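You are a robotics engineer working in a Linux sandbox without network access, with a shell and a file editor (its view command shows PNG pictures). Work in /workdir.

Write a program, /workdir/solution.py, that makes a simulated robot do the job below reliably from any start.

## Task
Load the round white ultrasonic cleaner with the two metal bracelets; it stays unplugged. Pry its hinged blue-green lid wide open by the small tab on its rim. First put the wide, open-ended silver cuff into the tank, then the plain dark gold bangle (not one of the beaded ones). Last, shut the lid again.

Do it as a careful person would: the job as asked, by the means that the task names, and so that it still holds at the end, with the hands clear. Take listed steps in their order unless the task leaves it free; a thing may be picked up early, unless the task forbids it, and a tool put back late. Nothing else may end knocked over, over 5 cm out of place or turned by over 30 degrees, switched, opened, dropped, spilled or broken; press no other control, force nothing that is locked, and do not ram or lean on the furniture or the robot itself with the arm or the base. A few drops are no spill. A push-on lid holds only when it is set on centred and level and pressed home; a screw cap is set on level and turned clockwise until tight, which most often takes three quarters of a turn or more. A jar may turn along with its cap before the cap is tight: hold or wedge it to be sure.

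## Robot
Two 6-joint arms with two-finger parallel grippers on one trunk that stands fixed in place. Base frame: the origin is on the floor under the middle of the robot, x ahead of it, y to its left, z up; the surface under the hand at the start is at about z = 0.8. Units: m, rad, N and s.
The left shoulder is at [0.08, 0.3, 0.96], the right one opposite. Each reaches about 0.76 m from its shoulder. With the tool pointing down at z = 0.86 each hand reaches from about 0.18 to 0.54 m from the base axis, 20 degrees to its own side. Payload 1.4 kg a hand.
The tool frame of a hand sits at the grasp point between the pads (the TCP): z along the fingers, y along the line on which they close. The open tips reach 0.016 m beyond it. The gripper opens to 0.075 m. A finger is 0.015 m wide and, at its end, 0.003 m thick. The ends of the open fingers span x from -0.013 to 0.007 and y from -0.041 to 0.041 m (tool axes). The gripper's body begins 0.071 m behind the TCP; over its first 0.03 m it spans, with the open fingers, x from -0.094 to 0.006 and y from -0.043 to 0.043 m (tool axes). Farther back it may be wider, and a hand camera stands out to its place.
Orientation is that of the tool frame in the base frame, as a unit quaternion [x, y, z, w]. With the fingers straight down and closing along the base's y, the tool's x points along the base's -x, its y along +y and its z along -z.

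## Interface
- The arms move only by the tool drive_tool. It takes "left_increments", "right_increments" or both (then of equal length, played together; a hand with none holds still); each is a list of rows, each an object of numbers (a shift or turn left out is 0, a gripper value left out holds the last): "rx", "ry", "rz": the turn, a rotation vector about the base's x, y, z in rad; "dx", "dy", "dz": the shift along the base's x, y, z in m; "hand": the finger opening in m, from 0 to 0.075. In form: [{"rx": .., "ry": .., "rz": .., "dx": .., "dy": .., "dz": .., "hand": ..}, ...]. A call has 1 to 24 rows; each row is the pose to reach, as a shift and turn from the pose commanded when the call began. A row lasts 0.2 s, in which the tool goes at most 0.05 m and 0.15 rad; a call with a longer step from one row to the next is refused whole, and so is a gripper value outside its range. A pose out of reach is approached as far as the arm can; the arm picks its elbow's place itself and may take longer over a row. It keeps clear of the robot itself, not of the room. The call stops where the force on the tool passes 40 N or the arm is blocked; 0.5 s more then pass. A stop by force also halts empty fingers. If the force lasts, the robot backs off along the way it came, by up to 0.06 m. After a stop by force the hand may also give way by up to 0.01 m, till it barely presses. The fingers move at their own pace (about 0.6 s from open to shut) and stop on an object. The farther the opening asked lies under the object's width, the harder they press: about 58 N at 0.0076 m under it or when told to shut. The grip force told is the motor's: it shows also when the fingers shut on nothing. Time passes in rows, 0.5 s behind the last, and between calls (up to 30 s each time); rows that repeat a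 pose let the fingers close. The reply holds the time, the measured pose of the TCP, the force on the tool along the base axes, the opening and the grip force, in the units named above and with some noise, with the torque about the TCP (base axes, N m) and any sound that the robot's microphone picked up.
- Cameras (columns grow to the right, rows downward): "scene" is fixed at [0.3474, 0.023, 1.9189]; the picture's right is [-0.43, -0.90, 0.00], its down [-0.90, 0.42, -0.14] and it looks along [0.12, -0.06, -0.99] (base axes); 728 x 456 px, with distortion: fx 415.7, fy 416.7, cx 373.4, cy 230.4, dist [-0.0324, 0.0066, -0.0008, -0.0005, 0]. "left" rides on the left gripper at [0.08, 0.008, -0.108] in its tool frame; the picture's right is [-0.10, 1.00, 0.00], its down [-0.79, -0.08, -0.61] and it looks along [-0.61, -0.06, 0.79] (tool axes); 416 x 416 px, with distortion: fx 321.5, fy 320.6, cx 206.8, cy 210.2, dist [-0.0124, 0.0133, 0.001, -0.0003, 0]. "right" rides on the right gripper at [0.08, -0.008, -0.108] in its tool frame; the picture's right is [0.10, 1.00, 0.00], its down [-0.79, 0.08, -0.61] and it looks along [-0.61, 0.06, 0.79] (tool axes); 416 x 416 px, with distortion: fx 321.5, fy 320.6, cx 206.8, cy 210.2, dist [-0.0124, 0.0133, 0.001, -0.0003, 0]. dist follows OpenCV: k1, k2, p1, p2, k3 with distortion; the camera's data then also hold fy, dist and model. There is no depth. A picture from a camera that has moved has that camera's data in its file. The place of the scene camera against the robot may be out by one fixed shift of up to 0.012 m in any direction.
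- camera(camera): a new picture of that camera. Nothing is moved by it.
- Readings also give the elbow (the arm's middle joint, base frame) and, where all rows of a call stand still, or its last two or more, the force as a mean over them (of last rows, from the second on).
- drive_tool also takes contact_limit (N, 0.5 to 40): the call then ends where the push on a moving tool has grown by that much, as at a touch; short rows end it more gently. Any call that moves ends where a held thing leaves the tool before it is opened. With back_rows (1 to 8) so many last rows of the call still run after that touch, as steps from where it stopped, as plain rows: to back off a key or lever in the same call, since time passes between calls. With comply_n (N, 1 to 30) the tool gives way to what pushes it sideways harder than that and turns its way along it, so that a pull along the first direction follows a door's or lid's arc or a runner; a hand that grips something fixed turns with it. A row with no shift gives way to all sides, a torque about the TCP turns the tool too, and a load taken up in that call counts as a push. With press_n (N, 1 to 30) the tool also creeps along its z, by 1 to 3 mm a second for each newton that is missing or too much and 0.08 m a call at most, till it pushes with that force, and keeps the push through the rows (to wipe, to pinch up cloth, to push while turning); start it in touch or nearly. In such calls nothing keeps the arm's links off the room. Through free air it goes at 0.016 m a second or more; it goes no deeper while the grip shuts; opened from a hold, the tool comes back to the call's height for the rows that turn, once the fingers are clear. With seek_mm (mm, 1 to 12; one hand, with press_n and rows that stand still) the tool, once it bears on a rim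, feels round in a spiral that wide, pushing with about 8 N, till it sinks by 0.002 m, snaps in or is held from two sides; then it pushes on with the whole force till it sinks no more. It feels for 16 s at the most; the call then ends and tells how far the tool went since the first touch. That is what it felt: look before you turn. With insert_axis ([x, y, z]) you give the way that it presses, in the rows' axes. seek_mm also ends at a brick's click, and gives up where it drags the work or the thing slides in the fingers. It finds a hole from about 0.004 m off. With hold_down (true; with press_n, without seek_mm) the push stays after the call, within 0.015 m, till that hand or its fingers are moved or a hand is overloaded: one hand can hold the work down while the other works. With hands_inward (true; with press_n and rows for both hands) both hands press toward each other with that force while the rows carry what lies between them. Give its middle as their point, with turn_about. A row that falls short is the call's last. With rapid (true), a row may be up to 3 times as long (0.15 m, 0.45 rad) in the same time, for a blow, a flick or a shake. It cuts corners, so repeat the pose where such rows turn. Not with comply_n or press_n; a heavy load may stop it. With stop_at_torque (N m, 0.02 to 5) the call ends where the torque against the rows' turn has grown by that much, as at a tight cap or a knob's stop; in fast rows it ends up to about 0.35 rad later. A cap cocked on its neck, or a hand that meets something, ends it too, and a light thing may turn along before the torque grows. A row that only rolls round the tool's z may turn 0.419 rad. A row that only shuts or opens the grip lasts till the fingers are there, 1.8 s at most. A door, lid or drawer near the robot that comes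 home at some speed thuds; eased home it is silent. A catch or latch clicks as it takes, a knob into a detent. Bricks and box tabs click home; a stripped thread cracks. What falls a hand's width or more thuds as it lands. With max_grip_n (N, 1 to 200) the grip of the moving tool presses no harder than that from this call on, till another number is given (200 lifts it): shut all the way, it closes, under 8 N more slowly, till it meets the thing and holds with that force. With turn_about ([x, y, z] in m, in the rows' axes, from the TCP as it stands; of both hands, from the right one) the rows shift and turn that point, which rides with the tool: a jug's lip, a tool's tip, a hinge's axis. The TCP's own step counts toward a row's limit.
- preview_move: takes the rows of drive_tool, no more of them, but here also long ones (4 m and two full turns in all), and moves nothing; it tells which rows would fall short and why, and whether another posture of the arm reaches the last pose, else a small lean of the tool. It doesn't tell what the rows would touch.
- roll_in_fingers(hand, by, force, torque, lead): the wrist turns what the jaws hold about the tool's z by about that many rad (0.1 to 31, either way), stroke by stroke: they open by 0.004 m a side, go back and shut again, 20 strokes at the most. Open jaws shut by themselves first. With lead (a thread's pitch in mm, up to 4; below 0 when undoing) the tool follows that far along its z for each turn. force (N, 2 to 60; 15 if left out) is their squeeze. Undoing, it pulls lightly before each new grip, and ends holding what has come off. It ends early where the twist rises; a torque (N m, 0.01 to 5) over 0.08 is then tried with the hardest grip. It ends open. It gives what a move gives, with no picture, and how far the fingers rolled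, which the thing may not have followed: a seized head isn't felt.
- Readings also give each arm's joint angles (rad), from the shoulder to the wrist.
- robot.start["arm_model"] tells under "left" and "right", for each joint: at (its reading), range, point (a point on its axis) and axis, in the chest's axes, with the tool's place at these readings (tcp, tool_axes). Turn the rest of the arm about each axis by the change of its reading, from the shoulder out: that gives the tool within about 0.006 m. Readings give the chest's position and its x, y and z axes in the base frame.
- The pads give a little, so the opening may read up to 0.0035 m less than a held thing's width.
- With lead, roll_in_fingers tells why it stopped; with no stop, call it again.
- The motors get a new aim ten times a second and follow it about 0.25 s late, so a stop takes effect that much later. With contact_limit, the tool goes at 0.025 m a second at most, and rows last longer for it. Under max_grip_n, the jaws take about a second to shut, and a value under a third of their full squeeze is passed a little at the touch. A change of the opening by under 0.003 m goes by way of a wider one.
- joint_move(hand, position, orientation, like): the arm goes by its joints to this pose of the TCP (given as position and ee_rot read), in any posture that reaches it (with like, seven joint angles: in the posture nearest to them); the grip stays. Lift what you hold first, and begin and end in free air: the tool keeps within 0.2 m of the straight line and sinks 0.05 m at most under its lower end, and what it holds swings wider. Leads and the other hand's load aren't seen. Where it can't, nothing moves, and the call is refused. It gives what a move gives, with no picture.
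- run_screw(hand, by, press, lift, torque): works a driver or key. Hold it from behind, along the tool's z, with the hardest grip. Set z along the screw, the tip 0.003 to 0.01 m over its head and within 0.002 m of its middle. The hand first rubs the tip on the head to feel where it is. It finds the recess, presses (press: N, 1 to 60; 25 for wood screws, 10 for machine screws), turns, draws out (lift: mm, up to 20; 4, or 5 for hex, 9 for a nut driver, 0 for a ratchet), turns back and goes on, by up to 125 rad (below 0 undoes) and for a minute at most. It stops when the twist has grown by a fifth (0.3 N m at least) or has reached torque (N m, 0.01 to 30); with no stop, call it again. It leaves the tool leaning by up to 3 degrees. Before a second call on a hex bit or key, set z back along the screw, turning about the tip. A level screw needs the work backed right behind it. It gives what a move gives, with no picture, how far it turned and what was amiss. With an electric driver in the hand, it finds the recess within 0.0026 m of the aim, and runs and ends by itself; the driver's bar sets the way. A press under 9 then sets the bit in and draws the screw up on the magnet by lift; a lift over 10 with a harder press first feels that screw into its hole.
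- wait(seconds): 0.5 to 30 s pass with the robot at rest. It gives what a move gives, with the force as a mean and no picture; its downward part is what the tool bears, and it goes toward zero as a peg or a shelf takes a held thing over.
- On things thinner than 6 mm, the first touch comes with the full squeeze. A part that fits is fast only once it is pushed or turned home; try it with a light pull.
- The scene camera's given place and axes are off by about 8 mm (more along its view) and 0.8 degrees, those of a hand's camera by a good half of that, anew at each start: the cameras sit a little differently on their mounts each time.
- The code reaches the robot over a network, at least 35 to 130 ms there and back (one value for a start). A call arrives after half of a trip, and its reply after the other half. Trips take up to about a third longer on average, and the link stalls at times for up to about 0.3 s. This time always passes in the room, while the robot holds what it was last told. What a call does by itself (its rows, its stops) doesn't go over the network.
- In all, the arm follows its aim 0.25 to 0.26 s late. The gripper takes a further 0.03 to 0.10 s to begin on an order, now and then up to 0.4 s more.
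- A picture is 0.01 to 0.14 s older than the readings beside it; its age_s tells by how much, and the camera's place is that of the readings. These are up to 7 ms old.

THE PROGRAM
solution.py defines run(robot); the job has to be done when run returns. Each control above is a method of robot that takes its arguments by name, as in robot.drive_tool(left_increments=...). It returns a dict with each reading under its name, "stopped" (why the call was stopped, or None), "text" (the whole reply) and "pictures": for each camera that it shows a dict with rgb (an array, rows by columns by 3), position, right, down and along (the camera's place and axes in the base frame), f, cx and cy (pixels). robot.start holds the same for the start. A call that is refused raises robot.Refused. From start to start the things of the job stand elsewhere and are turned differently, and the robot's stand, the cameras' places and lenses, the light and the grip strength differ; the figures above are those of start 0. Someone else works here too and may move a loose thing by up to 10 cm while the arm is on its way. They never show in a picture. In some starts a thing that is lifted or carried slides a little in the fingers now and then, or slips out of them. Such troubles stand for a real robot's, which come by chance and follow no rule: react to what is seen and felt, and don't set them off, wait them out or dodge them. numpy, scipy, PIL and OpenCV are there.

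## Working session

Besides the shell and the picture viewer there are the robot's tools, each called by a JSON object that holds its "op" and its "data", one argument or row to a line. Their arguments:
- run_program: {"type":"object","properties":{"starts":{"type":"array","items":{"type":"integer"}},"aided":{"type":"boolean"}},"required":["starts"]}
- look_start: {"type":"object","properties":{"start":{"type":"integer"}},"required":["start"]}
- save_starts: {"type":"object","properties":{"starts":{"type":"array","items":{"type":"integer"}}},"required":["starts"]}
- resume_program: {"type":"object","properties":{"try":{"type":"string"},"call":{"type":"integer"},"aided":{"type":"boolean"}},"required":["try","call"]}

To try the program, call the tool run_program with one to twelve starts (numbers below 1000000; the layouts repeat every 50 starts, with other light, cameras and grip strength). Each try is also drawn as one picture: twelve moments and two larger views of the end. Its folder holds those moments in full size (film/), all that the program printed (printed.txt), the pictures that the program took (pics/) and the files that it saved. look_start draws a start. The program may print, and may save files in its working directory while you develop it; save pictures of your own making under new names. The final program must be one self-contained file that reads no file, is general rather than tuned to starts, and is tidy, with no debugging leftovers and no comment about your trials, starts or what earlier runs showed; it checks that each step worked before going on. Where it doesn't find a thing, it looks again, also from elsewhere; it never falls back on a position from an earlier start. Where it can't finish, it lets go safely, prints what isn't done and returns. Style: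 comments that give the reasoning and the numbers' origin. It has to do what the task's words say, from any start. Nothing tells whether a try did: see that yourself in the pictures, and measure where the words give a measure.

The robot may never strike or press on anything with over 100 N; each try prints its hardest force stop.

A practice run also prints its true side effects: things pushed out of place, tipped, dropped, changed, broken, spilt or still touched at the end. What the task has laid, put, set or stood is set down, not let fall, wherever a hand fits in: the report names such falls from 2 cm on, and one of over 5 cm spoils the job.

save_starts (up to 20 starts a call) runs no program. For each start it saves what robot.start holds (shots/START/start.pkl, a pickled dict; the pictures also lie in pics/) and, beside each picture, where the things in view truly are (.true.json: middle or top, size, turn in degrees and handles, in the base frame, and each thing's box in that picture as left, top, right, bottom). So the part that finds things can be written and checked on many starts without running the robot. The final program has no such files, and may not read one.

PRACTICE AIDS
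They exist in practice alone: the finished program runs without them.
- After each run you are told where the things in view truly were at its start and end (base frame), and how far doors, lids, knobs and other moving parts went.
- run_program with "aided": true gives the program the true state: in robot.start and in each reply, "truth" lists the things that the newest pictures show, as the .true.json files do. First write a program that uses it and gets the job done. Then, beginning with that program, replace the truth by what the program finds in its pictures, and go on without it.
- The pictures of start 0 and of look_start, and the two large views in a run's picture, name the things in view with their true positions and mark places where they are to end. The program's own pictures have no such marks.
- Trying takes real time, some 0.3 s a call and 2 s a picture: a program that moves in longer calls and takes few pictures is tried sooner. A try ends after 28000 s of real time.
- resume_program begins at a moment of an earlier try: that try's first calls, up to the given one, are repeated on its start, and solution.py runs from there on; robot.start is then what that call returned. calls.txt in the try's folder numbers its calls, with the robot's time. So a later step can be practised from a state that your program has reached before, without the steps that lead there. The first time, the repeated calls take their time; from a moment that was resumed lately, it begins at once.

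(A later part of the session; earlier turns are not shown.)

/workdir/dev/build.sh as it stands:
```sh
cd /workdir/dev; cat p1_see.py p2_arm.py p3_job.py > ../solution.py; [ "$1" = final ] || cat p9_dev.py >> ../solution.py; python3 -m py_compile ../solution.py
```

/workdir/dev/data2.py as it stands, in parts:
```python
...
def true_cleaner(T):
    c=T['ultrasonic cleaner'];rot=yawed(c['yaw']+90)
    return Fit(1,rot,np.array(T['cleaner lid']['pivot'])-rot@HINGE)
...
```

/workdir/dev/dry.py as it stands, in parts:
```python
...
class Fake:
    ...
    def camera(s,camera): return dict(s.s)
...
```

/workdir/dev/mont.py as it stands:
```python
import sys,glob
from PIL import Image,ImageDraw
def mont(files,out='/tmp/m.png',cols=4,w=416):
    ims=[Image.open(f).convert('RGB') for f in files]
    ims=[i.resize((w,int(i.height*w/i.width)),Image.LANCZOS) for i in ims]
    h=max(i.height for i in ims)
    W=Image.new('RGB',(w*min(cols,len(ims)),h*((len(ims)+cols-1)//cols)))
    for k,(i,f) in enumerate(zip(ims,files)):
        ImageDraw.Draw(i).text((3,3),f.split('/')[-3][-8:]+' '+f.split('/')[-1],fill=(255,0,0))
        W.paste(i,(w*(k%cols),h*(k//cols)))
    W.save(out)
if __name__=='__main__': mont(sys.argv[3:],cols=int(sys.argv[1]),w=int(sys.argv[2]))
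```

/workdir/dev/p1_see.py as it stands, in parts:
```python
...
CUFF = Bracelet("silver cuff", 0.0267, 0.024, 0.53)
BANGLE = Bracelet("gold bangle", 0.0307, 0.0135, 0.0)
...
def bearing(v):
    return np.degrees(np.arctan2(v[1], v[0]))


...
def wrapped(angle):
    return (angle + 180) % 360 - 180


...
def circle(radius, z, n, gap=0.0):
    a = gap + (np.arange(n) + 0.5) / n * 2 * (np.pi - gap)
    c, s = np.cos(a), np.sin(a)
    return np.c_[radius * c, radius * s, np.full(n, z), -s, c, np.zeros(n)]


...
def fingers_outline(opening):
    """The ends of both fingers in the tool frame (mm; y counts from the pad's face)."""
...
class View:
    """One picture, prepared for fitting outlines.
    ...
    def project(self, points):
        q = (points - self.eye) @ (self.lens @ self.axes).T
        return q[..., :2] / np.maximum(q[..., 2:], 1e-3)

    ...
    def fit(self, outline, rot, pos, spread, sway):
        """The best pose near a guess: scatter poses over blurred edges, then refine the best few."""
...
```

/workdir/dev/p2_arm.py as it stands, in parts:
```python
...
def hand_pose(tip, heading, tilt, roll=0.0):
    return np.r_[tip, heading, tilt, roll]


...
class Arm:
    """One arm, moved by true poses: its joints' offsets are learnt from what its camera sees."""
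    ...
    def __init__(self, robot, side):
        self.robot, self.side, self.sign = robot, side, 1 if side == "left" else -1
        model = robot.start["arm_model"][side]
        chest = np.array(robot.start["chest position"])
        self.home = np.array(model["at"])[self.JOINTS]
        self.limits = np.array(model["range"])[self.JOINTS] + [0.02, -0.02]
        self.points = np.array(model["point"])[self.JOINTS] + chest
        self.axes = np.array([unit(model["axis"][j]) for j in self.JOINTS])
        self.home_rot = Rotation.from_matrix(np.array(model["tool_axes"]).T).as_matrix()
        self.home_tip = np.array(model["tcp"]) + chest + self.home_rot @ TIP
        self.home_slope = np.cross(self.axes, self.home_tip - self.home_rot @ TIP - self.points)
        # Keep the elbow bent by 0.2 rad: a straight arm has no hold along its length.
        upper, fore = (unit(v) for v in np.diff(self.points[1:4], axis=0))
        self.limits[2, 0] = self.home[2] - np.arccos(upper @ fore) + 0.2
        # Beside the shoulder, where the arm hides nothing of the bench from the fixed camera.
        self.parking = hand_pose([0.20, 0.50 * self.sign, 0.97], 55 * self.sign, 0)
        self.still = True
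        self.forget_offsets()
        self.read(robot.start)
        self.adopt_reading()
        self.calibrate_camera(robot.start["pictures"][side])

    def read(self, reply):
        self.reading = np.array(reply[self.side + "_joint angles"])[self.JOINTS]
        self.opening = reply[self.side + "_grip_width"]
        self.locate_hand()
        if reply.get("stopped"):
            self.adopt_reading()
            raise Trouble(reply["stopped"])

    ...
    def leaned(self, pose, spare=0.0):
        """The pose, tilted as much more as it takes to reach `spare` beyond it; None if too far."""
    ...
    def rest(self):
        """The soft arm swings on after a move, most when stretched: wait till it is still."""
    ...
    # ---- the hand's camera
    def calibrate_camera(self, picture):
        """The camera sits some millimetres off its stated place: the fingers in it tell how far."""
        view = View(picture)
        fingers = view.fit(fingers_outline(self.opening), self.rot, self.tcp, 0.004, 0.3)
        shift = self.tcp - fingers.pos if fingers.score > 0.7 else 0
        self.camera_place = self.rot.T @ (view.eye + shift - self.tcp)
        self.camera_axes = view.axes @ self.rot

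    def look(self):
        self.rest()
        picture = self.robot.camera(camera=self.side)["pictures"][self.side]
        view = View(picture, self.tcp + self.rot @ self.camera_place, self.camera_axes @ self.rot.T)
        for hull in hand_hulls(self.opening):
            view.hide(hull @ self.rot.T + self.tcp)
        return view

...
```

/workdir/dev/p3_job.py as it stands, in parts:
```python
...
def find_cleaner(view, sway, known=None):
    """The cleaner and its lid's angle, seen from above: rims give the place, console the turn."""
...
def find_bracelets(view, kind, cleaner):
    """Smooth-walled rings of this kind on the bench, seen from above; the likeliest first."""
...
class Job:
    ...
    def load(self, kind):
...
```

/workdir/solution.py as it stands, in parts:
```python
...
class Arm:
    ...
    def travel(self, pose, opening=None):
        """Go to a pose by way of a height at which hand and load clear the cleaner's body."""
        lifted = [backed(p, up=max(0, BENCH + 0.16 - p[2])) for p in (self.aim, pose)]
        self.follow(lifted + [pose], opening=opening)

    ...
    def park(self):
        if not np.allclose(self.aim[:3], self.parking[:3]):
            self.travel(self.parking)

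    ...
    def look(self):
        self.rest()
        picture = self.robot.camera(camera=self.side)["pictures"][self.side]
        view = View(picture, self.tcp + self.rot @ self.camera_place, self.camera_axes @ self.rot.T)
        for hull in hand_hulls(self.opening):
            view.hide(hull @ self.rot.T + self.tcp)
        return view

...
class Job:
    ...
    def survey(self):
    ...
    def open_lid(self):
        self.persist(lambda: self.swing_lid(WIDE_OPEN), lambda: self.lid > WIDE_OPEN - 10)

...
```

View /tmp/m.png

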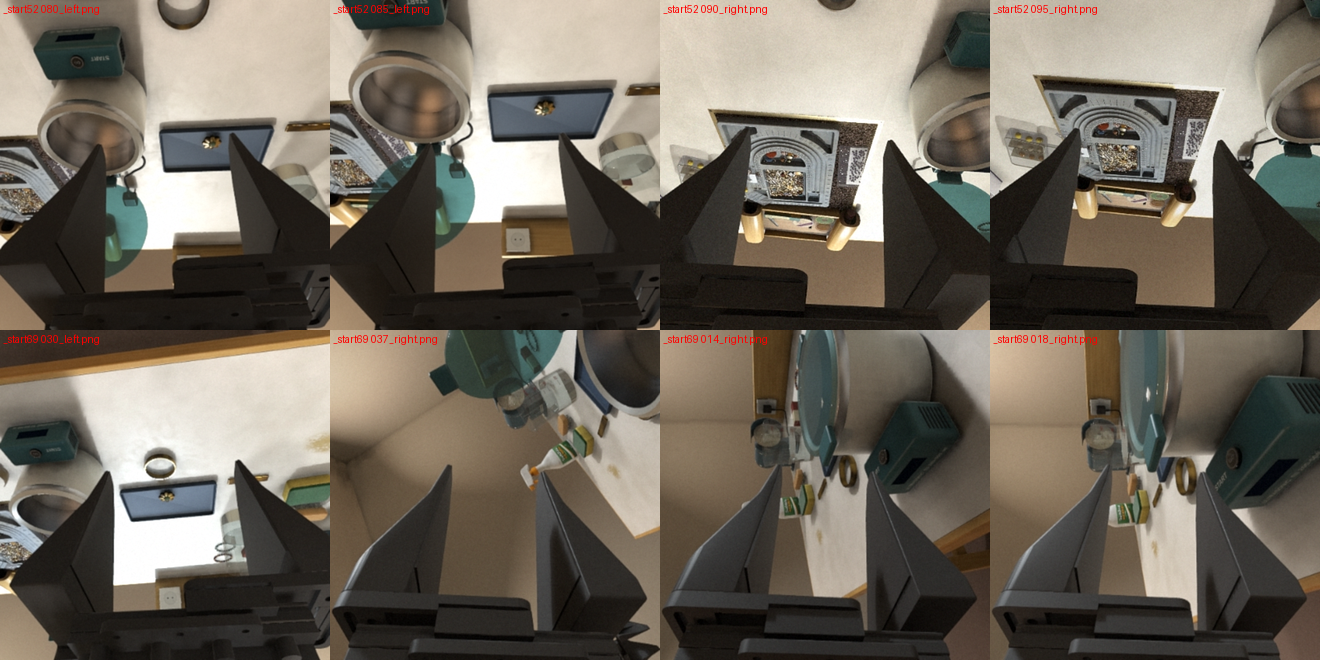

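```bash
cd /workdir/dev; cat > t1.py <<'E'
from data2 import *
L=pickle.load(open('/workdir/runs/022_start52/log.pkl','rb'))
class R: start=L[0][2]
a=Arm(R,'left'); print(np.degrees(a.limits))
for x in (0.2,0.24,0.28,0.32,0.36):
    print(x,[ (z,None if (p:=a.leaned(hand_pose([x,0.17,z],0,-15))) is None else p[4]) for z in (0.96,1.0,1.04,1.08,1.12)])
P={}
for f in sorted(glob.glob('/workdir/shots/*/pics/000_scene.true.json')):
    d=json.load(open(f)); d=d if isinstance(d,list) else d.get('things',d)
    for t in d:
        if t['name'] in('ultrasonic cleaner','silver cuff','gold bangle'): P.setdefault(t['name'],[]).append(t['centre'])
for k,v in P.items(): v=np.array(v); print(k,len(v),v.min(0),v.max(0))
E
python3 t1.py
```

```text
[[-146.854  171.854]
 [ -86.854  116.854]
 [  25.233  173.854]
 [ -86.854   86.854]
 [   3.146  176.854]
 [-116.854  116.854]]
0.2 [(0.96, np.float64(-15.0)), (1.0, np.float64(-4.0)), (1.04, np.float64(14.0)), (1.08, None), (1.12, None)]
0.24 [(0.96, np.float64(-15.0)), (1.0, np.float64(-4.0)), (1.04, np.float64(10.0)), (1.08, None), (1.12, None)]
0.28 [(0.96, np.float64(-15.0)), (1.0, np.float64(-3.0)), (1.04, np.float64(8.0)), (1.08, None), (1.12, None)]
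0.32 [(0.96, np.float64(-11.0)), (1.0, np.float64(-1.0)), (1.04, np.float64(9.0)), (1.08, None), (1.12, None)]
0.36 [(0.96, np.float64(-7.0)), (1.0, np.float64(2.0)), (1.04, np.float64(10.0)), (1.08, None), (1.12, None)]
silver cuff 30 [ 0.366 -0.331  0.812] [ 0.617 -0.134  0.812]
gold bangle 30 [0.364 0.068 0.806] [0.633 0.345 0.806]
ultrasonic cleaner 30 [ 0.493 -0.05   0.855] [0.593 0.05  0.855]
```

```bash
cd /workdir/dev; sh build.sh; cat >> ../solution.py <<'E'
def _run(robot):
    job = Job(robot)
    def tour():
        for arm in job.arms:
            for x, y, z, t in ((0.30, 0.2, 1.0, 0), (0.43, 0.2, 1.0, 12), (0.35, 0.06, 1.13, 38)):
                arm.travel(hand_pose([x, y * arm.sign, z], 0, t), opening=0.075); arm.look()
            arm.park()
    job.survey(); tour(); job.open_lid(); tour()
E
```

```text
(no output)
```

{"op": "run_program", "data": {
  "starts": [52,69,54,57,61,66],
  "aided": true
}}

```text
start 52: the program ran to its end; ended at 98 s after 57 calls; force stops 0; side effects: none; picture: runs/023_start52/film.png
truly, at the start (base frame, m): cleaner lid middle [0.509, 0.05, 0.916], turned to -0.0 degrees (shut 0.0, open 100.0); silver cuff middle [0.366, -0.157, 0.812], turned -147.0 degrees; gold bangle middle [0.364, 0.19, 0.806], turned -30.0 degrees; flower brooch middle [0.622, 0.245, 0.81], turned -90.0 degrees; plain brass bar middle [0.595, 0.43, 0.803], turned -90.0 degrees; cleaner start key middle [0.409, 0.05, 0.854], slid to -0.0 (shut 0.0, open 0.002); repair tray middle [0.65, 0.25, 0.807], turned -90.0 degrees; ultrasonic cleaner middle [0.493, 0.05, 0.855], turned -90.0 degrees; head pin middle [0.689, -0.25, 0.814], turned 100.0 degrees; flower glass bead middle [0.694, -0.246, 0.808], turned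 18.0 degrees; foil glass bead middle [0.697, -0.232, 0.809], turned -98.0 degrees; flat oval glass bead middle [0.705, -0.275, 0.807], turned -38.0 degrees; bronze coin bead middle [0.714, -0.235, 0.806], turned -115.0 degrees; faceted crystal bead middle [0.721, -0.279, 0.809], turned -100.0 degrees; small heart bead middle [0.717, -0.249, 0.809], turned -20.0 degrees; spiral bead middle [0.726, -0.237, 0.806], turned -90.0 degrees
truly, at the end (base frame, m): cleaner lid middle [0.6, 0.05, 1.0], turned to 93.9 degrees (shut 0.0, open 100.0); silver cuff middle [0.366, -0.157, 0.812], turned -147.0 degrees; cleaner tank top [0.51, 0.05, 0.855], turned -90.0 degrees; gold bangle middle [0.364, 0.19, 0.806], turned -30.0 degrees; plain brass bar middle [0.595, 0.43, 0.803], turned -90.0 degrees
truly, parts that move: cleaner lid turns from 0 (shut) to 100 (open) degrees: -0 at the start, -0 to 93.9 on the way, 93.9 at the end; cleaner start key slides from 0 (shut) to 2 (open) mm: -0 at the start, -0 to -0 on the way, -0 at the end
L0 L97

start 69: the program ran to its end; ended at 102 s after 57 calls; force stops 0; side effects: none; picture: runs/023_start69/film.png
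truly, at the start (base frame, m): cleaner lid middle [0.609, -0.05, 0.916], turned to -0.0 degrees (shut 0.0, open 100.0); silver cuff middle [0.589, -0.196, 0.812], turned 4.0 degrees; gold bangle middle [0.622, 0.141, 0.806], turned -144.0 degrees; cleaner start key middle [0.509, -0.05, 0.854], slid to -0.0 (shut 0.0, open 0.002); plain brass bar middle [0.695, 0.33, 0.803], turned -90.0 degrees; ultrasonic cleaner middle [0.593, -0.05, 0.855], turned -90.0 degrees; flower brooch middle [0.722, 0.145, 0.81], turned -90.0 degrees; sponge middle [0.74, 0.47, 0.816]; repair tray middle [0.75, 0.15, 0.807], turned -90.0 degrees; flower glass bead middle [0.794, -0.346, 0.808], turned 18.0 degrees; foil glass bead middle [0.797, -0.332, 0.809], turned -98.0 degrees; heart bead middle [0.806, -0.319, 0.806], turned -82.0 degrees; flat oval glass bead middle [0.805, -0.375, 0.807], turned -38.0 degrees; bronze coin bead middle [0.814, -0.335, 0.806], turned -115.0 degrees; small heart bead middle [0.817, -0.349, 0.809], turned -20.0 degrees; faceted crystal bead middle [0.821, -0.379, 0.809], turned -100.0 degrees
truly, at the end (base frame, m): cleaner lid middle [0.704, -0.05, 0.999], turned to 96.6 degrees (shut 0.0, open 100.0); silver cuff middle [0.589, -0.196, 0.812], turned 4.0 degrees; cleaner tank top [0.61, -0.05, 0.855], turned -90.0 degrees; gold bangle middle [0.622, 0.141, 0.806], turned -144.0 degrees
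truly, parts that move: cleaner lid turns from 0 (shut) to 100 (open) degrees: -0 at the start, -0 to 96.6 on the way, 96.6 at the end; cleaner start key slides from 0 (shut) to 2 (open) mm: -0 at the start, -0 to -0 on the way, -0 at the end
L0 L95

start 54: the program ran to its end; ended at 100 s after 57 calls; force stops 0; side effects: none; picture: runs/023_start54/film.png
truly, at the start (base frame, m): cleaner lid middle [0.559, 0.0, 0.916], turned to -0.0 degrees (shut 0.0, open 100.0); silver cuff middle [0.408, -0.134, 0.812], turned -49.0 degrees; gold bangle middle [0.554, 0.22, 0.806], turned 99.0 degrees; plain brass bar middle [0.645, 0.38, 0.803], turned -90.0 degrees; flower brooch middle [0.672, 0.195, 0.81], turned -90.0 degrees; cleaner start key middle [0.459, 0.0, 0.854], slid to -0.0 (shut 0.0, open 0.002); repair tray middle [0.7, 0.2, 0.807], turned -90.0 degrees; ultrasonic cleaner middle [0.543, 0.0, 0.855], turned -90.0 degrees; flower glass bead middle [0.744, -0.296, 0.808], turned 18.0 degrees; foil glass bead middle [0.747, -0.282, 0.809], turned -98.0 degrees; flat oval glass bead middle [0.755, -0.325, 0.807], turned -38.0 degrees; sponge middle [0.69, 0.52, 0.816]; heart bead middle [0.756, -0.269, 0.806], turned -82.0 degrees; bronze coin bead middle [0.764, -0.285, 0.806], turned -115.0 degrees; small heart bead middle [0.767, -0.299, 0.809], turned -20.0 degrees; faceted crystal bead middle [0.771, -0.329, 0.809], turned -100.0 degrees
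truly, at the end (base frame, m): cleaner lid middle [0.652, 0.0, 1.0], turned to 95.3 degrees (shut 0.0, open 100.0); silver cuff middle [0.408, -0.134, 0.812], turned -49.0 degrees; cleaner tank top [0.56, 0.0, 0.855], turned -90.0 degrees; gold bangle middle [0.554, 0.22, 0.806], turned 99.0 degrees
truly, parts that move: cleaner lid turns from 0 (shut) to 100 (open) degrees: -0 at the start, -0 to 95.3 on the way, 95.3 at the end; cleaner start key slides from 0 (shut) to 2 (open) mm: -0 at the start, -0 to -0 on the way, -0 at the end
L0 L94

start 57: the program ran to its end; ended at 99 s after 57 calls; force stops 0; side effects: none; picture: runs/023_start57/film.png
truly, at the start (base frame, m): cleaner lid middle [0.509, 0.0, 0.916], turned to -0.0 degrees (shut 0.0, open 100.0); silver cuff middle [0.502, -0.145, 0.812], turned 151.0 degrees; gold bangle middle [0.476, 0.141, 0.806], turned 113.0 degrees; plain brass bar middle [0.595, 0.38, 0.803], turned -90.0 degrees; flower brooch middle [0.622, 0.195, 0.81], turned -90.0 degrees; repair tray middle [0.65, 0.2, 0.807], turned -90.0 degrees; cleaner start key middle [0.409, 0.0, 0.854], slid to -0.0 (shut 0.0, open 0.002); flower glass bead middle [0.694, -0.296, 0.808], turned 18.0 degrees; foil glass bead middle [0.697, -0.282, 0.809], turned -98.0 degrees; ultrasonic cleaner middle [0.493, 0.0, 0.855], turned -90.0 degrees; flat oval glass bead middle [0.705, -0.325, 0.807], turned -38.0 degrees; heart bead middle [0.706, -0.269, 0.806], turned -82.0 degrees; bronze coin bead middle [0.714, -0.285, 0.806], turned -115.0 degrees; sponge middle [0.64, 0.52, 0.816]; small heart bead middle [0.717, -0.299, 0.809], turned -20.0 degrees; faceted crystal bead middle [0.721, -0.329, 0.809], turned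 -100.0 degrees
truly, at the end (base frame, m): cleaner lid middle [0.603, 0.0, 1.0], turned to 95.4 degrees (shut 0.0, open 100.0); silver cuff middle [0.502, -0.145, 0.812], turned 151.0 degrees; cleaner tank top [0.51, 0.0, 0.855], turned -90.0 degrees; gold bangle middle [0.476, 0.141, 0.806], turned 113.0 degrees
truly, parts that move: cleaner lid turns from 0 (shut) to 100 (open) degrees: -0 at the start, -0 to 95.4 on the way, 95.4 at the end; cleaner start key slides from 0 (shut) to 2 (open) mm: -0 at the start, -0 to -0 on the way, -0 at the end
L0 L96

start 61: the program ran to its end; ended at 280 s after 127 calls; force stops 0; side effects: none; picture: runs/023_start61/film.png
truly, at the start (base frame, m): cleaner lid middle [0.609, 0.0, 0.916], turned to -0.0 degrees (shut 0.0, open 100.0); silver cuff middle [0.514, -0.282, 0.812], turned 67.0 degrees; gold bangle middle [0.555, 0.216, 0.806], turned -139.0 degrees; plain brass bar middle [0.695, 0.38, 0.803], turned -90.0 degrees; cleaner start key middle [0.509, 0.0, 0.854], slid to -0.0 (shut 0.0, open 0.002); flower brooch middle [0.722, 0.195, 0.81], turned -90.0 degrees; ultrasonic cleaner middle [0.593, 0.0, 0.855], turned -90.0 degrees; repair tray middle [0.75, 0.2, 0.807], turned -90.0 degrees; flower glass bead middle [0.794, -0.296, 0.808], turned 18.0 degrees; foil glass bead middle [0.797, -0.282, 0.809], turned -98.0 degrees; flat oval glass bead middle [0.805, -0.325, 0.807], turned -38.0 degrees; heart bead middle [0.806, -0.269, 0.806], turned -82.0 degrees; bronze coin bead middle [0.814, -0.285, 0.806], turned -115.0 degrees; small heart bead middle [0.817, -0.299, 0.809], turned -20.0 degrees; faceted crystal bead middle [0.821, -0.329, 0.809], turned -100.0 degrees
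truly, at the end (base frame, m): cleaner lid middle [0.697, 0.0, 1.0], turned to 91.4 degrees (shut 0.0, open 100.0); silver cuff middle [0.514, -0.282, 0.812], turned 67.0 degrees; cleaner tank top [0.61, 0.0, 0.855], turned -90.0 degrees; gold bangle middle [0.555, 0.216, 0.806], turned -139.0 degrees
truly, parts that move: cleaner lid turns from 0 (shut) to 100 (open) degrees: -0 at the start, -0 to 91.4 on the way, 91.4 at the end; cleaner start key slides from 0 (shut) to 2 (open) mm: -0 at the start, -0 to -0 on the way, -0 at the end
L0 L0 L0 L0 L0 L0 L92

start 66: the program ran to its end; ended at 100 s after 57 calls; force stops 0; side effects: none; picture: runs/023_start66/film.png
truly, at the start (base frame, m): cleaner lid middle [0.509, 0.0, 0.916], turned to -0.0 degrees (shut 0.0, open 100.0); silver cuff middle [0.426, -0.241, 0.812], turned 133.0 degrees; gold bangle middle [0.465, 0.283, 0.806], turned -92.0 degrees; plain brass bar middle [0.595, 0.38, 0.803], turned -90.0 degrees; flower brooch middle [0.622, 0.195, 0.81], turned -90.0 degrees; repair tray middle [0.65, 0.2, 0.807], turned -90.0 degrees; cleaner start key middle [0.409, 0.0, 0.854], slid to -0.0 (shut 0.0, open 0.002); flower glass bead middle [0.694, -0.296, 0.808], turned 18.0 degrees; flat oval glass bead middle [0.705, -0.325, 0.807], turned -38.0 degrees; ultrasonic cleaner middle [0.493, 0.0, 0.855], turned -90.0 degrees; bronze coin bead middle [0.714, -0.285, 0.806], turned -115.0 degrees; faceted crystal bead middle [0.721, -0.329, 0.809], turned -100.0 degrees; sponge middle [0.64, 0.52, 0.816]; packet of two rings middle [0.736, -0.411, 0.817], turned -138.0 degrees; bead board middle [0.77, -0.3, 0.808], turned -90.0 degrees; oval clasp middle [0.766, -0.267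, 0.813], turned -85.0 degrees
truly, at the end (base frame, m): cleaner lid middle [0.602, 0.0, 1.0], turned to 95.2 degrees (shut 0.0, open 100.0); silver cuff middle [0.426, -0.241, 0.812], turned 133.0 degrees; cleaner tank top [0.51, 0.0, 0.855], turned -90.0 degrees; gold bangle middle [0.465, 0.283, 0.806], turned -92.0 degrees
truly, parts that move: cleaner lid turns from 0 (shut) to 100 (open) degrees: -0 at the start, -0 to 95.2 on the way, 95.2 at the end; cleaner start key slides from 0 (shut) to 2 (open) mm: -0 at the start, -0 to -0 on the way, -0 at the end
L0 L96
```

```bash
cd /workdir; grep -vE "rest|cam " runs/023_start61/trace.txt | sed -n 12,110p | cut -c1-130 | grep -v "FIT" | grep -v "0.2  0.5\|0.2  -0.5"
```

```text
r aim [ 0.35 -0.06  1.13] [ 0. 38.  0.] err [-1. -0. -3.] w 0.0749  | lid -0.0   
r aim [ 0.434 -0.075  0.963] [ 22.  76. -90.] err [-1. -4. -5.] w 0.0502  | lid -0.0   
   learn r [ 0.  -0.   0.   4.9  0.  -3.8] [ 0.5978 -0.0026  0.8019] 0.8 0.82
r aim [ 0.474 -0.02   0.93 ] [ 23.  76. -90.] err [-0. -1. -0.] w 0.0502  | lid -0.0   
   learn r [ 0.   0.1  0.1  5.3  0.  -4.3] [ 0.5966 -0.0065  0.7988] 0.5 0.77
r aim [ 0.517 -0.005  0.915] [ 22.  76. -90.] err [-1. -0.  2.] w 0.0502  | lid -0.0   
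r aim [ 0.715 -0.022  1.08 ] [48. 76. -4.] err [-1. -1.  3.] w 0.0502  | lid -0.0   
r aim [ 0.663 -0.08   1.099] [48. 76. -4.] err [ 0. -1. -7.] w 0.0502  | lid -0.0   
   survey 0 0.7994570212224074 [ 0.59660854 -0.00646754  0.8       ]
r aim [ 0.411 -0.084  0.975] [ 22.  76. -90.] err [-1. -2. -4.] w 0.0502  | lid -0.0   
   learn r [ 0.   0.1  0.1  5.1  0.  -4.5] [ 0.5954 -0.0063  0.7991] 0.3 0.89
r aim [ 0.471 -0.023  0.927] [ 22.  76. -90.] err [-0.  0. -1.] w 0.0502  | lid -0.0   
   learn r [ 0.   0.1  0.1  5.   0.  -4.6] [ 0.599  -0.006   0.8007] 0.5 0.89
r aim [ 0.52  -0.004  0.917] [ 23.  76. -90.] err [-1. -0.  1.] w 0.0502  | lid -0.0   
r aim [ 0.718 -0.022  1.082] [48. 76. -4.] err [ -2.  -1. -10.] w 0.0502  | lid -0.0   
r aim [ 0.666 -0.079  1.101] [48. 76. -4.] err [ 1. -0. -0.] w 0.0502  | lid -0.0   
   survey 0 0.802069551887862 [ 0.59902081 -0.00597128  0.8       ]
r aim [ 0.402 -0.088  0.987] [ 22.  76. -90.] err [-1. -1. -2.] w 0.0502  | lid -0.0   
   learn r [ 0.   0.1  0.1  5.1  0.  -4.6] [ 0.5941 -0.0067  0.7997] -0.2 0.9
r aim [ 0.47  -0.022  0.928] [ 22.  76. -90.] err [-1. -0. -2.] w 0.0502  | lid -0.0   
   learn r [ 0.   0.1  0.1  5.1  0.  -4.7] [ 0.5992 -0.0057  0.8009] 0.4 0.89
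r aim [ 0.52  -0.004  0.917] [ 22.  76. -90.] err [0. 0. 0.] w 0.0502  | lid -0.0   
r aim [ 0.718 -0.022  1.082] [48. 76. -4.] err [-1. -1.  5.] w 0.0502  | lid -0.0   
r aim [ 0.666 -0.079  1.101] [48. 76. -4.] err [0. 0. 0.] w 0.0502  | lid -0.0   
   survey 0 0.7932887085782775 [ 0.5991869  -0.00573991  0.8       ]
r aim [ 0.425 -0.079  0.963] [ 22.  76. -90.] err [-1. -1. -2.] w 0.0502  | lid -0.0   
   learn r [ 0.   0.1  0.1  5.2  0.  -4.9] [ 0.5953 -0.0072  0.7992] 0.1 0.87
r aim [ 0.471 -0.023  0.928] [ 22.  76. -90.] err [ 1. -0. -0.] w 0.0502  | lid -0.0   
   learn r [ 0.   0.1  0.   5.   0.1 -4.8] [ 0.598  -0.0041  0.8006] 0.6 0.88
r aim [ 0.519 -0.003  0.917] [ 23.  76. -90.] err [-0. -1.  1.] w 0.0502  | lid -0.0   
r aim [ 0.717 -0.02   1.081] [48. 76. -4.] err [-1.  0.  3.] w 0.0502  | lid -0.0   
r aim [ 0.665 -0.077  1.101] [48. 76. -4.] err [0. 0. 0.] w 0.0502  | lid -0.0   
   survey 0 0.808229147700655 [ 0.59797073 -0.00410896  0.8       ]
r aim [ 0.412 -0.082  0.975] [ 22.  76. -90.] err [-1. -0. -3.] w 0.0502  | lid -0.0   
   learn r [ 0.   0.1  0.1  5.1  0.  -4.8] [ 0.5946 -0.0059  0.8   ] 0.2 0.87
r aim [ 0.47  -0.022  0.928] [ 22.  76. -90.] err [-1. -0. -1.] w 0.0502  | lid -0.0   
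   learn r [ 0.   0.   0.   5.   0.1 -4.8] [ 0.5985 -0.0055  0.8007] 0.5 0.89
r aim [ 0.519 -0.004  0.917] [ 23.  76. -90.] err [-0. -0.  2.] w 0.0502  | lid -0.0   
r aim [ 0.717 -0.021  1.082] [48. 76. -4.] err [ -2.  -0. -12.] w 0.0502  | lid -0.0   
r aim [ 0.665 -0.079  1.101] [48. 76. -4.] err [-1. -1. -2.] w 0.0502  | lid -0.0   
   survey 0 0.8005517205061811 [ 0.59851518 -0.00548543  0.8       ]
r aim [ 0.401 -0.087  0.987] [ 22.  76. -90.] err [-0. -1. -3.] w 0.0502  | lid -0.0   
   learn r [ 0.   0.1  0.1  5.2  0.  -4.6] [ 0.594  -0.0056  0.8001] -0.1 0.91
r aim [ 0.47  -0.021  0.928] [ 22.  76. -90.] err [-0. -1. -1.] w 0.0502  | lid -0.0   
   learn r [ 0.   0.   0.   5.   0.1 -4.7] [ 0.5992 -0.0062  0.8005] 0.3 0.89
r aim [ 0.52  -0.004  0.917] [ 22.  76. -90.] err [-0. -1.  2.] w 0.0502  | lid -0.0   
r aim [ 0.718 -0.022  1.081] [48. 76. -4.] err [-2.  1. -2.] w 0.0502  | lid 91.4   
r aim [ 0.666 -0.079  1.101] [48. 76. -4.] err [ 1.  0. -0.] w 0.0502  | lid 91.4   
   survey 92 0.8645352051194213 [ 0.59920677 -0.00616308  0.8       ]
l aim [0.3 0.2 1. ] [0. 0. 0.] err [ 1. -3.  0.] w 0.0749  | lid 91.4   
l aim [0.43 0.2  1.  ] [ 0. 12.  0.] err [ 1. -3. -1.] w 0.0749  | lid 91.4   
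l aim [0.35 0.06 1.13] [ 0. 38.  0.] err [-1. -0. -2.] w 0.0749  | lid 91.4   
r aim [ 0.3 -0.2  1. ] [0. 0. 0.] err [1. 1. 1.] w 0.0749  | lid 91.4   
r aim [ 0.43 -0.2   1.  ] [ 0. 12.  0.] err [ 1.  1. -0.] w 0.0749  | lid 91.4   
r aim [ 0.35 -0.06  1.13] [ 0. 38.  0.] err [0. 2. 0.] w 0.0749  | lid 91.4   
```

```bash
cd /workdir; grep FIT runs/023_start61/trace.txt | head -8; for d in runs/02[0-3]_*; do echo $d $(grep fingers $d/trace.txt | cut -c17-45); done; python3 dev/mont.py 3 560 runs/023_start61/fit0{2,6,8}*.jpg
```

```text
   FIT 1 fingers 1.35 [-3.7  1.8  3.5] [-0.1  0.   0. ]
   FIT 2 fingers 0.47 [-0.3  0.8  4.4] [-0.   0.1  0. ]
   FIT 3 cleaner 0.42 [ 4.3 52.9 24.3] [ 2.3  3.6 -4.4]
   FIT 4 cleaner 0.82 [-20.7  10.1  19.7] [6.2 0.3 0.2]
   FIT 5 cleaner 0.81 [ -7.3 -10.  -27.8] [ 2.   3.8 -0.7]
   FIT 6 cleaner 0.77 [-1.2 -0.3  1. ] [ 1.6 -0.8 -0.5]
   FIT 7 cleaner 0.89 [-1.4  0.4 -2.7] [0.3 0.3 0.5]
   FIT 8 cleaner 0.89 [ 2.6 -0.2 -0.5] [-0.1  0.6  0.2]
runs/020_start21 1.26 [-2.4 -8.5 -5.2] [ 0.1 1.06 [-5.2 -0.7 0.3] [-0.1
runs/020_start22 1.35 [ 1.5 -4.7 -4.4] [-0.1 1.35 [-8.4 -3. -2. ] [ 0.
runs/020_start23 1.24 [-4. 1.1 -6.5] [ 0. 1.34 [-4.8 3. -1.1] [ 0.
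runs/020_start24 1.34 [ 4.7 -0.4 -5.7] [ 0.1 1.35 [ 0. 4.3 -6.7] [-0.
runs/020_start25 1.37 [ 9.7 0.6 -1.4] [ 0.1 1.27 [-6.1 1.1 7.5] [ 0.
runs/020_start26 1.28 [ 6.9 2.9 -8.7] [-0.1 1.33 [ 3.5 -3.5 -10.2] [-0
runs/020_start27 1.34 [-1.8 4.1 -1.6] [-0.1 1.2 [-4.6 -1.5 0. ] [-0. 0
runs/020_start28 1.37 [-1.3 0.4 -4.1] [-0. 1.3 [-7.5 1.4 6.6] [-0. 0
runs/020_start29 1.37 [ 1.5 -1. -3.6] [-0. 1.13 [-2.3 -5. -1.5] [-0.1
runs/020_start4 1.35 [-0.9 -3.7 1.6] [-0.1 1.36 [ 3.7 -1.3 -3.3] [ 0. -
runs/021_start22 1.35 [ 1.5 -4.7 -4.4] [-0.1 1.35 [-8.4 -3. -2. ] [ 0.
runs/021_start23 1.24 [-4. 1.1 -6.5] [ 0. 1.34 [-4.8 3. -1.1] [ 0.
runs/021_start56 1.35 [ 3.4 -0.7 -5.1] [-0.1 1.31 [-2.3 1.5 0.8] [-0.1
runs/021_start62 1.3 [-2.5 1.5 -0.3] [ 0. 0 1.27 [-4. -2.9 4.5] [ 0. -
runs/021_start73 1.24 [ 2.1 -1.5 -3.2] [ 0.1 1.29 [-2. -5.2 5.2] [-0.1
runs/021_start79 1.31 [-2.6 -0.4 0.1] [-0.1 1.15 [ 2.9 2.7 -2.8] [ 0. -
runs/022_start52 1.36 [ 2.3 0.9 -4.5] [ 0. - 1.34 [-5.5 -2.9 3.5] [-0. -
runs/022_start69 1.35 [ 2.3 4.7 -8.5] [-0. - 1.31 [-1.1 0.1 0.1] [-0.2
runs/023_start52 1.36 [ 2.3 0.9 -4.5] [ 0. - 1.34 [-5.5 -2.9 3.5] [-0. -
runs/023_start54 1.33 [-5.7 4.9 2. ] [ 0. - 1.27 [-3. 3.8 4.9] [-0.2
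runs/023_start57 1.34 [ 1.8 0.2 -3.6] [-0. 1.34 [ 4.1 0.7 -2.2] [-0. -
runs/023_start61 1.35 [-3.7 1.8 3.5] [-0.1 0.47 [-0.3 0.8 4.4] [-0.
runs/023_start66 1.36 [ 0.4 2.9 -3. ] [-0. - 1.16 [ 4.7 -0.9 0.3] [-0. -
runs/023_start69 1.35 [ 2.3 4.7 -8.5] [-0. - 1.31 [-1.1 0.1 0.1] [-0.2
```

View /tmp/m.png

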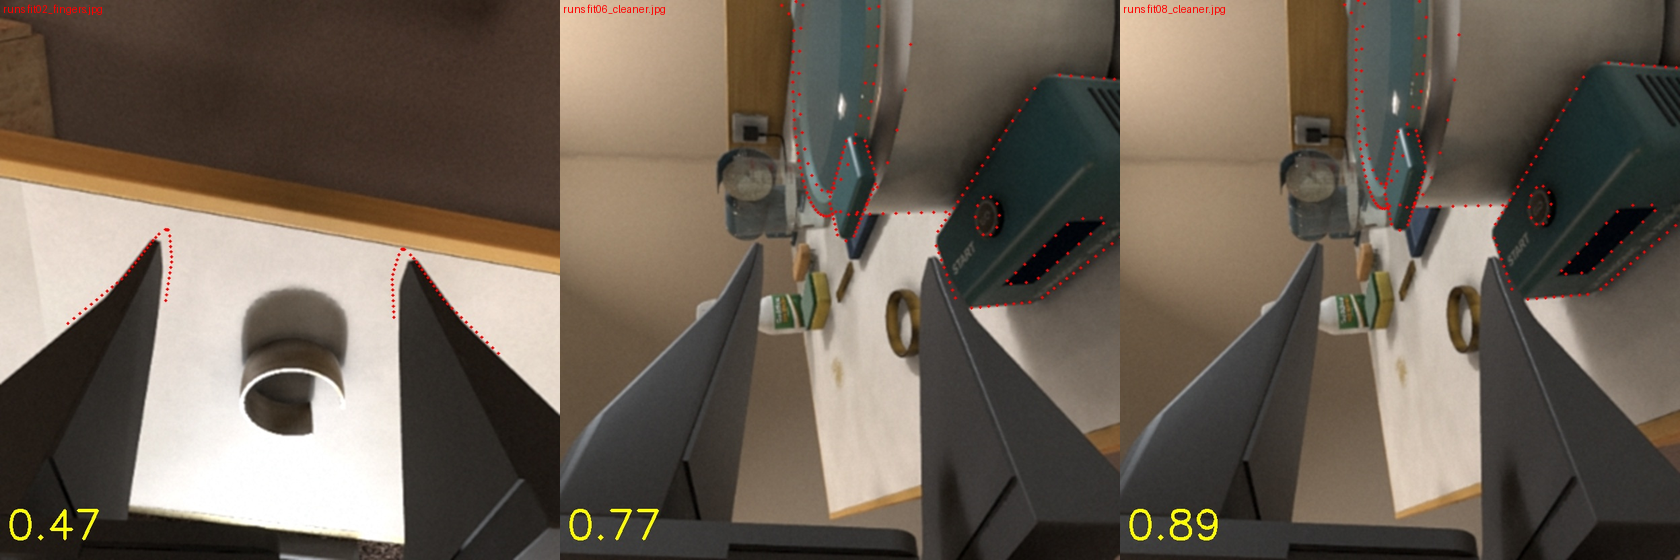

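```bash
cd /workdir; ls shots | tr '\n' ' '
```

```text
0 1 10 11 12 13 14 15 16 17 18 19 2 20 21 22 23 24 25 26 27 28 29 3 4 5 6 7 8 9 
```

{"op": "save_starts", "data": {
  "starts": [150,151,152,153,154,155,156,157,158,159,160,161,162,163,164,165,166,167,168,169]
}}

```text
shots/150: start.pkl, pics/000_scene.true.json, pics/000_right.true.json, pics/000_left.true.json
shots/151: start.pkl, pics/000_scene.true.json, pics/000_right.true.json, pics/000_left.true.json
shots/152: start.pkl, pics/000_scene.true.json, pics/000_right.true.json, pics/000_left.true.json
shots/153: start.pkl, pics/000_scene.true.json, pics/000_right.true.json, pics/000_left.true.json
shots/154: start.pkl, pics/000_scene.true.json, pics/000_right.true.json, pics/000_left.true.json
shots/155: start.pkl, pics/000_scene.true.json, pics/000_right.true.json, pics/000_left.true.json
shots/156: start.pkl, pics/000_scene.true.json, pics/000_right.true.json, pics/000_left.true.json
shots/157: start.pkl, pics/000_scene.true.json, pics/000_right.true.json, pics/000_left.true.json
shots/158: start.pkl, pics/000_scene.true.json, pics/000_right.true.json, pics/000_left.true.json
shots/159: start.pkl, pics/000_scene.true.json, pics/000_right.true.json, pics/000_left.true.json
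shots/160: start.pkl, pics/000_scene.true.json, pics/000_right.true.json, pics/000_left.true.json
shots/161: start.pkl, pics/000_scene.true.json, pics/000_right.true.json, pics/000_left.true.json
shots/162: start.pkl, pics/000_scene.true.json, pics/000_right.true.json, pics/000_left.true.json
shots/163: start.pkl, pics/000_scene.true.json, pics/000_right.true.json, pics/000_left.true.json
shots/164: start.pkl, pics/000_scene.true.json, pics/000_right.true.json, pics/000_left.true.json
shots/165: start.pkl, pics/000_scene.true.json, pics/000_right.true.json, pics/000_left.true.json
shots/166: start.pkl, pics/000_scene.true.json, pics/000_right.true.json, pics/000_left.true.json
shots/167: start.pkl, pics/000_scene.true.json, pics/000_right.true.json, pics/000_left.true.json
shots/168: start.pkl, pics/000_scene.true.json, pics/000_right.true.json, pics/000_left.true.json
shots/169: start.pkl, pics/000_scene.true.json, pics/000_right.true.json, pics/000_left.true.json
```

{"op": "save_starts", "data": {
  "starts": [170,171,172,173,174,175,176,177,178,179,200,201,202,203,204,205,206,207,208,209]
}}

```text
shots/170: start.pkl, pics/000_scene.true.json, pics/000_right.true.json, pics/000_left.true.json
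shots/171: start.pkl, pics/000_scene.true.json, pics/000_right.true.json, pics/000_left.true.json
shots/172: start.pkl, pics/000_scene.true.json, pics/000_right.true.json, pics/000_left.true.json
shots/173: start.pkl, pics/000_scene.true.json, pics/000_right.true.json, pics/000_left.true.json
shots/174: start.pkl, pics/000_scene.true.json, pics/000_right.true.json, pics/000_left.true.json
shots/175: start.pkl, pics/000_scene.true.json, pics/000_right.true.json, pics/000_left.true.json
shots/176: start.pkl, pics/000_scene.true.json, pics/000_right.true.json, pics/000_left.true.json
shots/177: start.pkl, pics/000_scene.true.json, pics/000_right.true.json, pics/000_left.true.json
shots/178: start.pkl, pics/000_scene.true.json, pics/000_right.true.json, pics/000_left.true.json
shots/179: start.pkl, pics/000_scene.true.json, pics/000_right.true.json, pics/000_left.true.json
shots/200: start.pkl, pics/000_scene.true.json, pics/000_right.true.json, pics/000_left.true.json
shots/201: start.pkl, pics/000_scene.true.json, pics/000_right.true.json, pics/000_left.true.json
shots/202: start.pkl, pics/000_scene.true.json, pics/000_right.true.json, pics/000_left.true.json
shots/203: start.pkl, pics/000_scene.true.json, pics/000_right.true.json, pics/000_left.true.json
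shots/204: start.pkl, pics/000_scene.true.json, pics/000_right.true.json, pics/000_left.true.json
shots/205: start.pkl, pics/000_scene.true.json, pics/000_right.true.json, pics/000_left.true.json
shots/206: start.pkl, pics/000_scene.true.json, pics/000_right.true.json, pics/000_left.true.json
shots/207: start.pkl, pics/000_scene.true.json, pics/000_right.true.json, pics/000_left.true.json
shots/208: start.pkl, pics/000_scene.true.json, pics/000_right.true.json, pics/000_left.true.json
shots/209: start.pkl, pics/000_scene.true.json, pics/000_right.true.json, pics/000_left.true.json
```

{"op": "save_starts", "data": {
  "starts": [210,211,212,213,214,215,216,217,218,219,220,221,222,223,224,225,226,227,228,61]
}}

```text
shots/210: start.pkl, pics/000_scene.true.json, pics/000_right.true.json, pics/000_left.true.json
shots/211: start.pkl, pics/000_scene.true.json, pics/000_right.true.json, pics/000_left.true.json
shots/212: start.pkl, pics/000_scene.true.json, pics/000_right.true.json, pics/000_left.true.json
shots/213: start.pkl, pics/000_scene.true.json, pics/000_right.true.json, pics/000_left.true.json
shots/214: start.pkl, pics/000_scene.true.json, pics/000_right.true.json, pics/000_left.true.json
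shots/215: start.pkl, pics/000_scene.true.json, pics/000_right.true.json, pics/000_left.true.json
shots/216: start.pkl, pics/000_scene.true.json, pics/000_right.true.json, pics/000_left.true.json
shots/217: start.pkl, pics/000_scene.true.json, pics/000_right.true.json, pics/000_left.true.json
shots/218: start.pkl, pics/000_scene.true.json, pics/000_right.true.json, pics/000_left.true.json
shots/219: start.pkl, pics/000_scene.true.json, pics/000_right.true.json, pics/000_left.true.json
shots/220: start.pkl, pics/000_scene.true.json, pics/000_right.true.json, pics/000_left.true.json
shots/221: start.pkl, pics/000_scene.true.json, pics/000_right.true.json, pics/000_left.true.json
shots/222: start.pkl, pics/000_scene.true.json, pics/000_right.true.json, pics/000_left.true.json
shots/223: start.pkl, pics/000_scene.true.json, pics/000_right.true.json, pics/000_left.true.json
shots/224: start.pkl, pics/000_scene.true.json, pics/000_right.true.json, pics/000_left.true.json
shots/225: start.pkl, pics/000_scene.true.json, pics/000_right.true.json, pics/000_left.true.json
shots/226: start.pkl, pics/000_scene.true.json, pics/000_right.true.json, pics/000_left.true.json
shots/227: start.pkl, pics/000_scene.true.json, pics/000_right.true.json, pics/000_left.true.json
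shots/228: start.pkl, pics/000_scene.true.json, pics/000_right.true.json, pics/000_left.true.json
shots/61: start.pkl, pics/000_scene.true.json, pics/000_right.true.json, pics/000_left.true.json
```

```bash
cd /workdir/dev; cat > t2.py <<'E'
from data2 import *
res={0.004:[],0.008:[],0.012:[]}
for f in sorted(glob.glob('/workdir/shots/*/start.pkl')):
    class R: start=pickle.load(open(f,'rb'))
    Arm.calibrate_camera=lambda s,p:None
    for h in('left','right'):
        a=Arm(R,h);v=View(R.start['pictures'][h]);o=[]
        for s in res:
            g=v.fit(fingers_outline(a.opening),a.rot,a.tcp,s,0.3);res[s].append(np.r_[g.score,(g.pos-a.tcp)*1000]);o.append(res[s][-1].round(2))
        if min(x[0] for x in o)<1.05: print(f,h,*o)
for s,r in res.items():
    r=np.array(r);print(s,np.percentile(r[:,0],[0,2,10,50]),r[:,1:].mean(0),r[:,1:].std(0),abs(r[:,1:]).max(0))
E
OMP_NUM_THREADS=1 python3 t2.py
```

```text
/workdir/shots/161/start.pkl right [ 0.46 -5.79 -0.59  5.32] [ 1.29 -8.37 -1.4  13.95] [ 1.3  -8.42 -1.4  14.21]
/workdir/shots/166/start.pkl right [ 0.84 -1.25 -0.78  8.11] [ 1.13 -2.44 -0.55 11.68] [ 1.14 -2.48 -0.54 11.81]
/workdir/shots/168/start.pkl right [ 0.66 -8.06 -7.23  2.94] [  1.28 -13.15  -4.6   13.42] [  1.29 -13.2   -4.57  13.68]
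/workdir/shots/61/start.pkl right [ 0.47 -0.3   0.78  4.44] [ 1.31 -2.88  0.44 14.33] [ 1.31 -2.91  0.44 14.44]
0.004 [0.464 0.968 1.178 1.316] [-1.132 -0.073 -0.411] [3.958 2.799 4.188] [10.858  8.479 11.151]
0.008 [1.062 1.131 1.233 1.326] [-1.172 -0.067 -0.267] [4.148 2.778 4.992] [13.148  8.51  14.335]
0.012 [1.062 1.134 1.231 1.326] [-1.169 -0.068 -0.274] [4.167 2.78  5.069] [13.202  8.528 14.441]
```

```bash
cd /workdir/dev; python3 - <<'E'
s=open('p2_arm.py').read()
s=s.replace('''        self.calibrate_camera(robot.start["pictures"][side])
''','''        picture = robot.start["pictures"][side]
        self.camera_place = self.rot.T @ (picture["position"] - self.tcp)
        self.camera_axes = np.array([picture[k] for k in ("right", "down", "along")]) @ self.rot
        self.calibrate_camera(picture)
''')
a=s.index('    def calibrate_camera'); b=s.index('        view = View(picture, self.tcp')
s=s[:a]+'''    def calibrate_camera(self, picture):
        """The camera sits up to 15 mm off its stated place: the open fingers in it tell how far."""
        view = View(picture, self.camera_place, self.camera_axes)
        fingers = view.fit(fingers_outline(self.opening), np.eye(3), np.zeros(3), 0.01, 0.3)
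        self.calibrated = fingers.score > 0.95  # their sharp dark edges score over 1.05
        if self.calibrated:
            self.camera_place = self.camera_place - fingers.pos

    def look(self):
        self.rest()
        picture = self.robot.camera(camera=self.side)["pictures"][self.side]
        if not self.calibrated and self.opening > 0.03:
            self.calibrate_camera(picture)
'''+s[b:]
open('p2_arm.py','w').write(s)
E
cat > t3.py <<'E'
from data2 import *
S={'c':[],'silver cuff':[],'gold bangle':[],'cal':[]}
for f in sorted(glob.glob('/workdir/shots/[12]??/start.pkl'))[int(sys.argv[1])::2]:
    class R: start=pickle.load(open(f,'rb'))
    if not all(Arm(R,h).calibrated for h in('left','right')): print(f,'uncal')
    d=json.load(open(f.replace('start.pkl','pics/000_scene.true.json'))); d=d if isinstance(d,list) else d.get('things',d)
    T={t['name']:t for t in d}
    v=View(R.start['pictures']['scene'],zoom=2)
    c,l=find_cleaner(v,0.3);tc=true_cleaner(T);e=c.pos-tc.pos;S['c'].append(c.score)
    o=f'{f[15:18]} c {c.score:.2f} {(e*1000).round()} {wrapped(bearing(c.rot[:,0])-bearing(tc.rot[:,0])):.0f}';bad=c.score<.62 or np.linalg.norm(e[:2])>.045
    for k in(CUFF,BANGLE):
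        if k.name not in T: continue
        r=find_bracelets(v,k,c);ok=[np.linalg.norm((x.pos-e-T[k.name]['centre'])[:2])<.02 for x in r]
        t=max([x.score for x,g in zip(r,ok) if g],default=0);w=max([x.score for x,g in zip(r,ok) if not g],default=0)
        S[k.name].append(t);o+=f' | {k.name[0]} {t:.2f}/{w:.2f} {T[k.name]["centre"][:2]}';bad|=t<max(w+.05,.5)
    if bad: print(o)
for k,s in S.items(): s and print(k,np.percentile(s,[0,10,50]))
E
export OMP_NUM_THREADS=1; python3 t3.py 0 > /tmp/a & python3 t3.py 1; wait; cat /tmp/a
```

```text
153 c 0.83 [ -1. -13.   0.] 1 | s 0.88/0.39 [0.616, -0.274] | g 0.00/0.92 [0.52, 0.165]
155 c 0.91 [  8. -10.  -0.] -0 | s 0.50/0.22 [0.41, -0.309] | g 1.02/0.40 [0.572, 0.231]
171 c 0.87 [15.  7.  0.] 0 | s 0.50/0.51 [0.435, -0.249] | g 0.99/0.37 [0.441, 0.185]
201 c 0.88 [ 2. -6. -0.] 0 | s 0.85/0.59 [0.473, -0.258] | g 0.00/0.96 [0.463, 0.187]
221 c 0.94 [-5. 13.  0.] 1 | s 0.71/0.60 [0.435, -0.249] | g 0.00/0.89 [0.441, 0.185]
227 c 0.59 [44. -6.  0.] -0 | s 0.78/0.33 [0.422, -0.247] | g 0.88/0.21 [0.495, 0.125]
c [0.594 0.687 0.855]
silver cuff [0.497 0.569 0.771]
gold bangle [0.    0.577 0.888]
168 c 0.89 [19.  9.  0.] 0 | s 0.87/0.37 [0.617, -0.2] | g 0.46/0.25 [0.457, 0.285]
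176 c 0.61 [ 13. -10.   0.] 0 | s 0.73/0.60 [0.416, -0.256] | g 0.70/0.25 [0.456, 0.179]
206 c 0.87 [ 3. 15. -0.] 0 | s 0.40/0.36 [0.495, -0.266] | g 0.94/0.12 [0.633, 0.187]
212 c 0.86 [-10.  30.  -0.] 0 | s 0.81/0.44 [0.577, -0.295] | g 0.00/0.84 [0.529, 0.274]
218 c 0.89 [24.  4.  0.] -0 | s 0.81/0.39 [0.617, -0.2] | g 0.43/0.19 [0.457, 0.285]
c [0.61  0.691 0.87 ]
silver cuff [0.405 0.623 0.742]
gold bangle [0.    0.588 0.865]
```

```bash
cd /workdir/dev; cat > t4.py <<'E'
from data2 import *
ims=[]
for n in (153,201,221,212,227,176):
    f=f'/workdir/shots/{n}/start.pkl';st=pickle.load(open(f,'rb'))
    v=View(st['pictures']['scene'],zoom=2);c,l=find_cleaner(v,0.3)
    r=find_bracelets(v,BANGLE,c);print(n,c.pos,[(round(x.score,2),x.pos) for x in r[:2]],v.eye)
    im=v.rgb.copy()
    u=v.project(r[0].pos).astype(int);cv2.circle(im,tuple(u.tolist()),40,(255,0,0),2)
    u=v.project(c.pos).astype(int);ims.append(cv2.getRectSubPix(im,(640,500),(float(u[0]),float(u[1]))))
cv2.imwrite('/tmp/m.png',cv2.resize(np.vstack([np.hstack(ims[:3]),np.hstack(ims[3:])]),None,fx=.8,fy=.8,interpolation=cv2.INTER_AREA)[...,::-1])
E
python3 t4.py
```

```text
153 [ 0.608 -0.063  0.8  ] [(np.float64(0.92), array([0.495, 0.157, 0.8  ])), (np.float64(0.16), array([ 0.497, -0.34 ,  0.8  ]))] [0.259 0.132 1.894]
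201 [ 0.511 -0.006  0.8  ] [(np.float64(0.96), array([0.444, 0.181, 0.8  ])), (np.float64(0.11), array([ 0.555, -0.447,  0.8  ]))] [0.405 0.271 1.866]
221 [0.504 0.013 0.8  ] [(np.float64(0.89), array([0.413, 0.199, 0.8  ])), (np.float64(0.21), array([ 0.341, -0.043,  0.8  ]))] [ 0.328 -0.022  1.889]
212 [0.599 0.03  0.8  ] [(np.float64(0.84), array([0.5  , 0.312, 0.8  ])), (np.float64(0.13), array([ 0.365, -0.294,  0.8  ]))] [0.69  0.264 1.862]
227 [ 0.603 -0.056  0.8  ] [(np.float64(0.88), array([0.537, 0.125, 0.8  ])), (np.float64(0.21), array([ 0.464, -0.257,  0.8  ]))] [0.297 0.436 2.145]
176 [ 0.572 -0.06   0.8  ] [(np.float64(0.7), array([0.465, 0.171, 0.8  ])), (np.float64(0.25), array([ 0.6  , -0.476,  0.8  ]))] [0.31  0.275 1.838]
```

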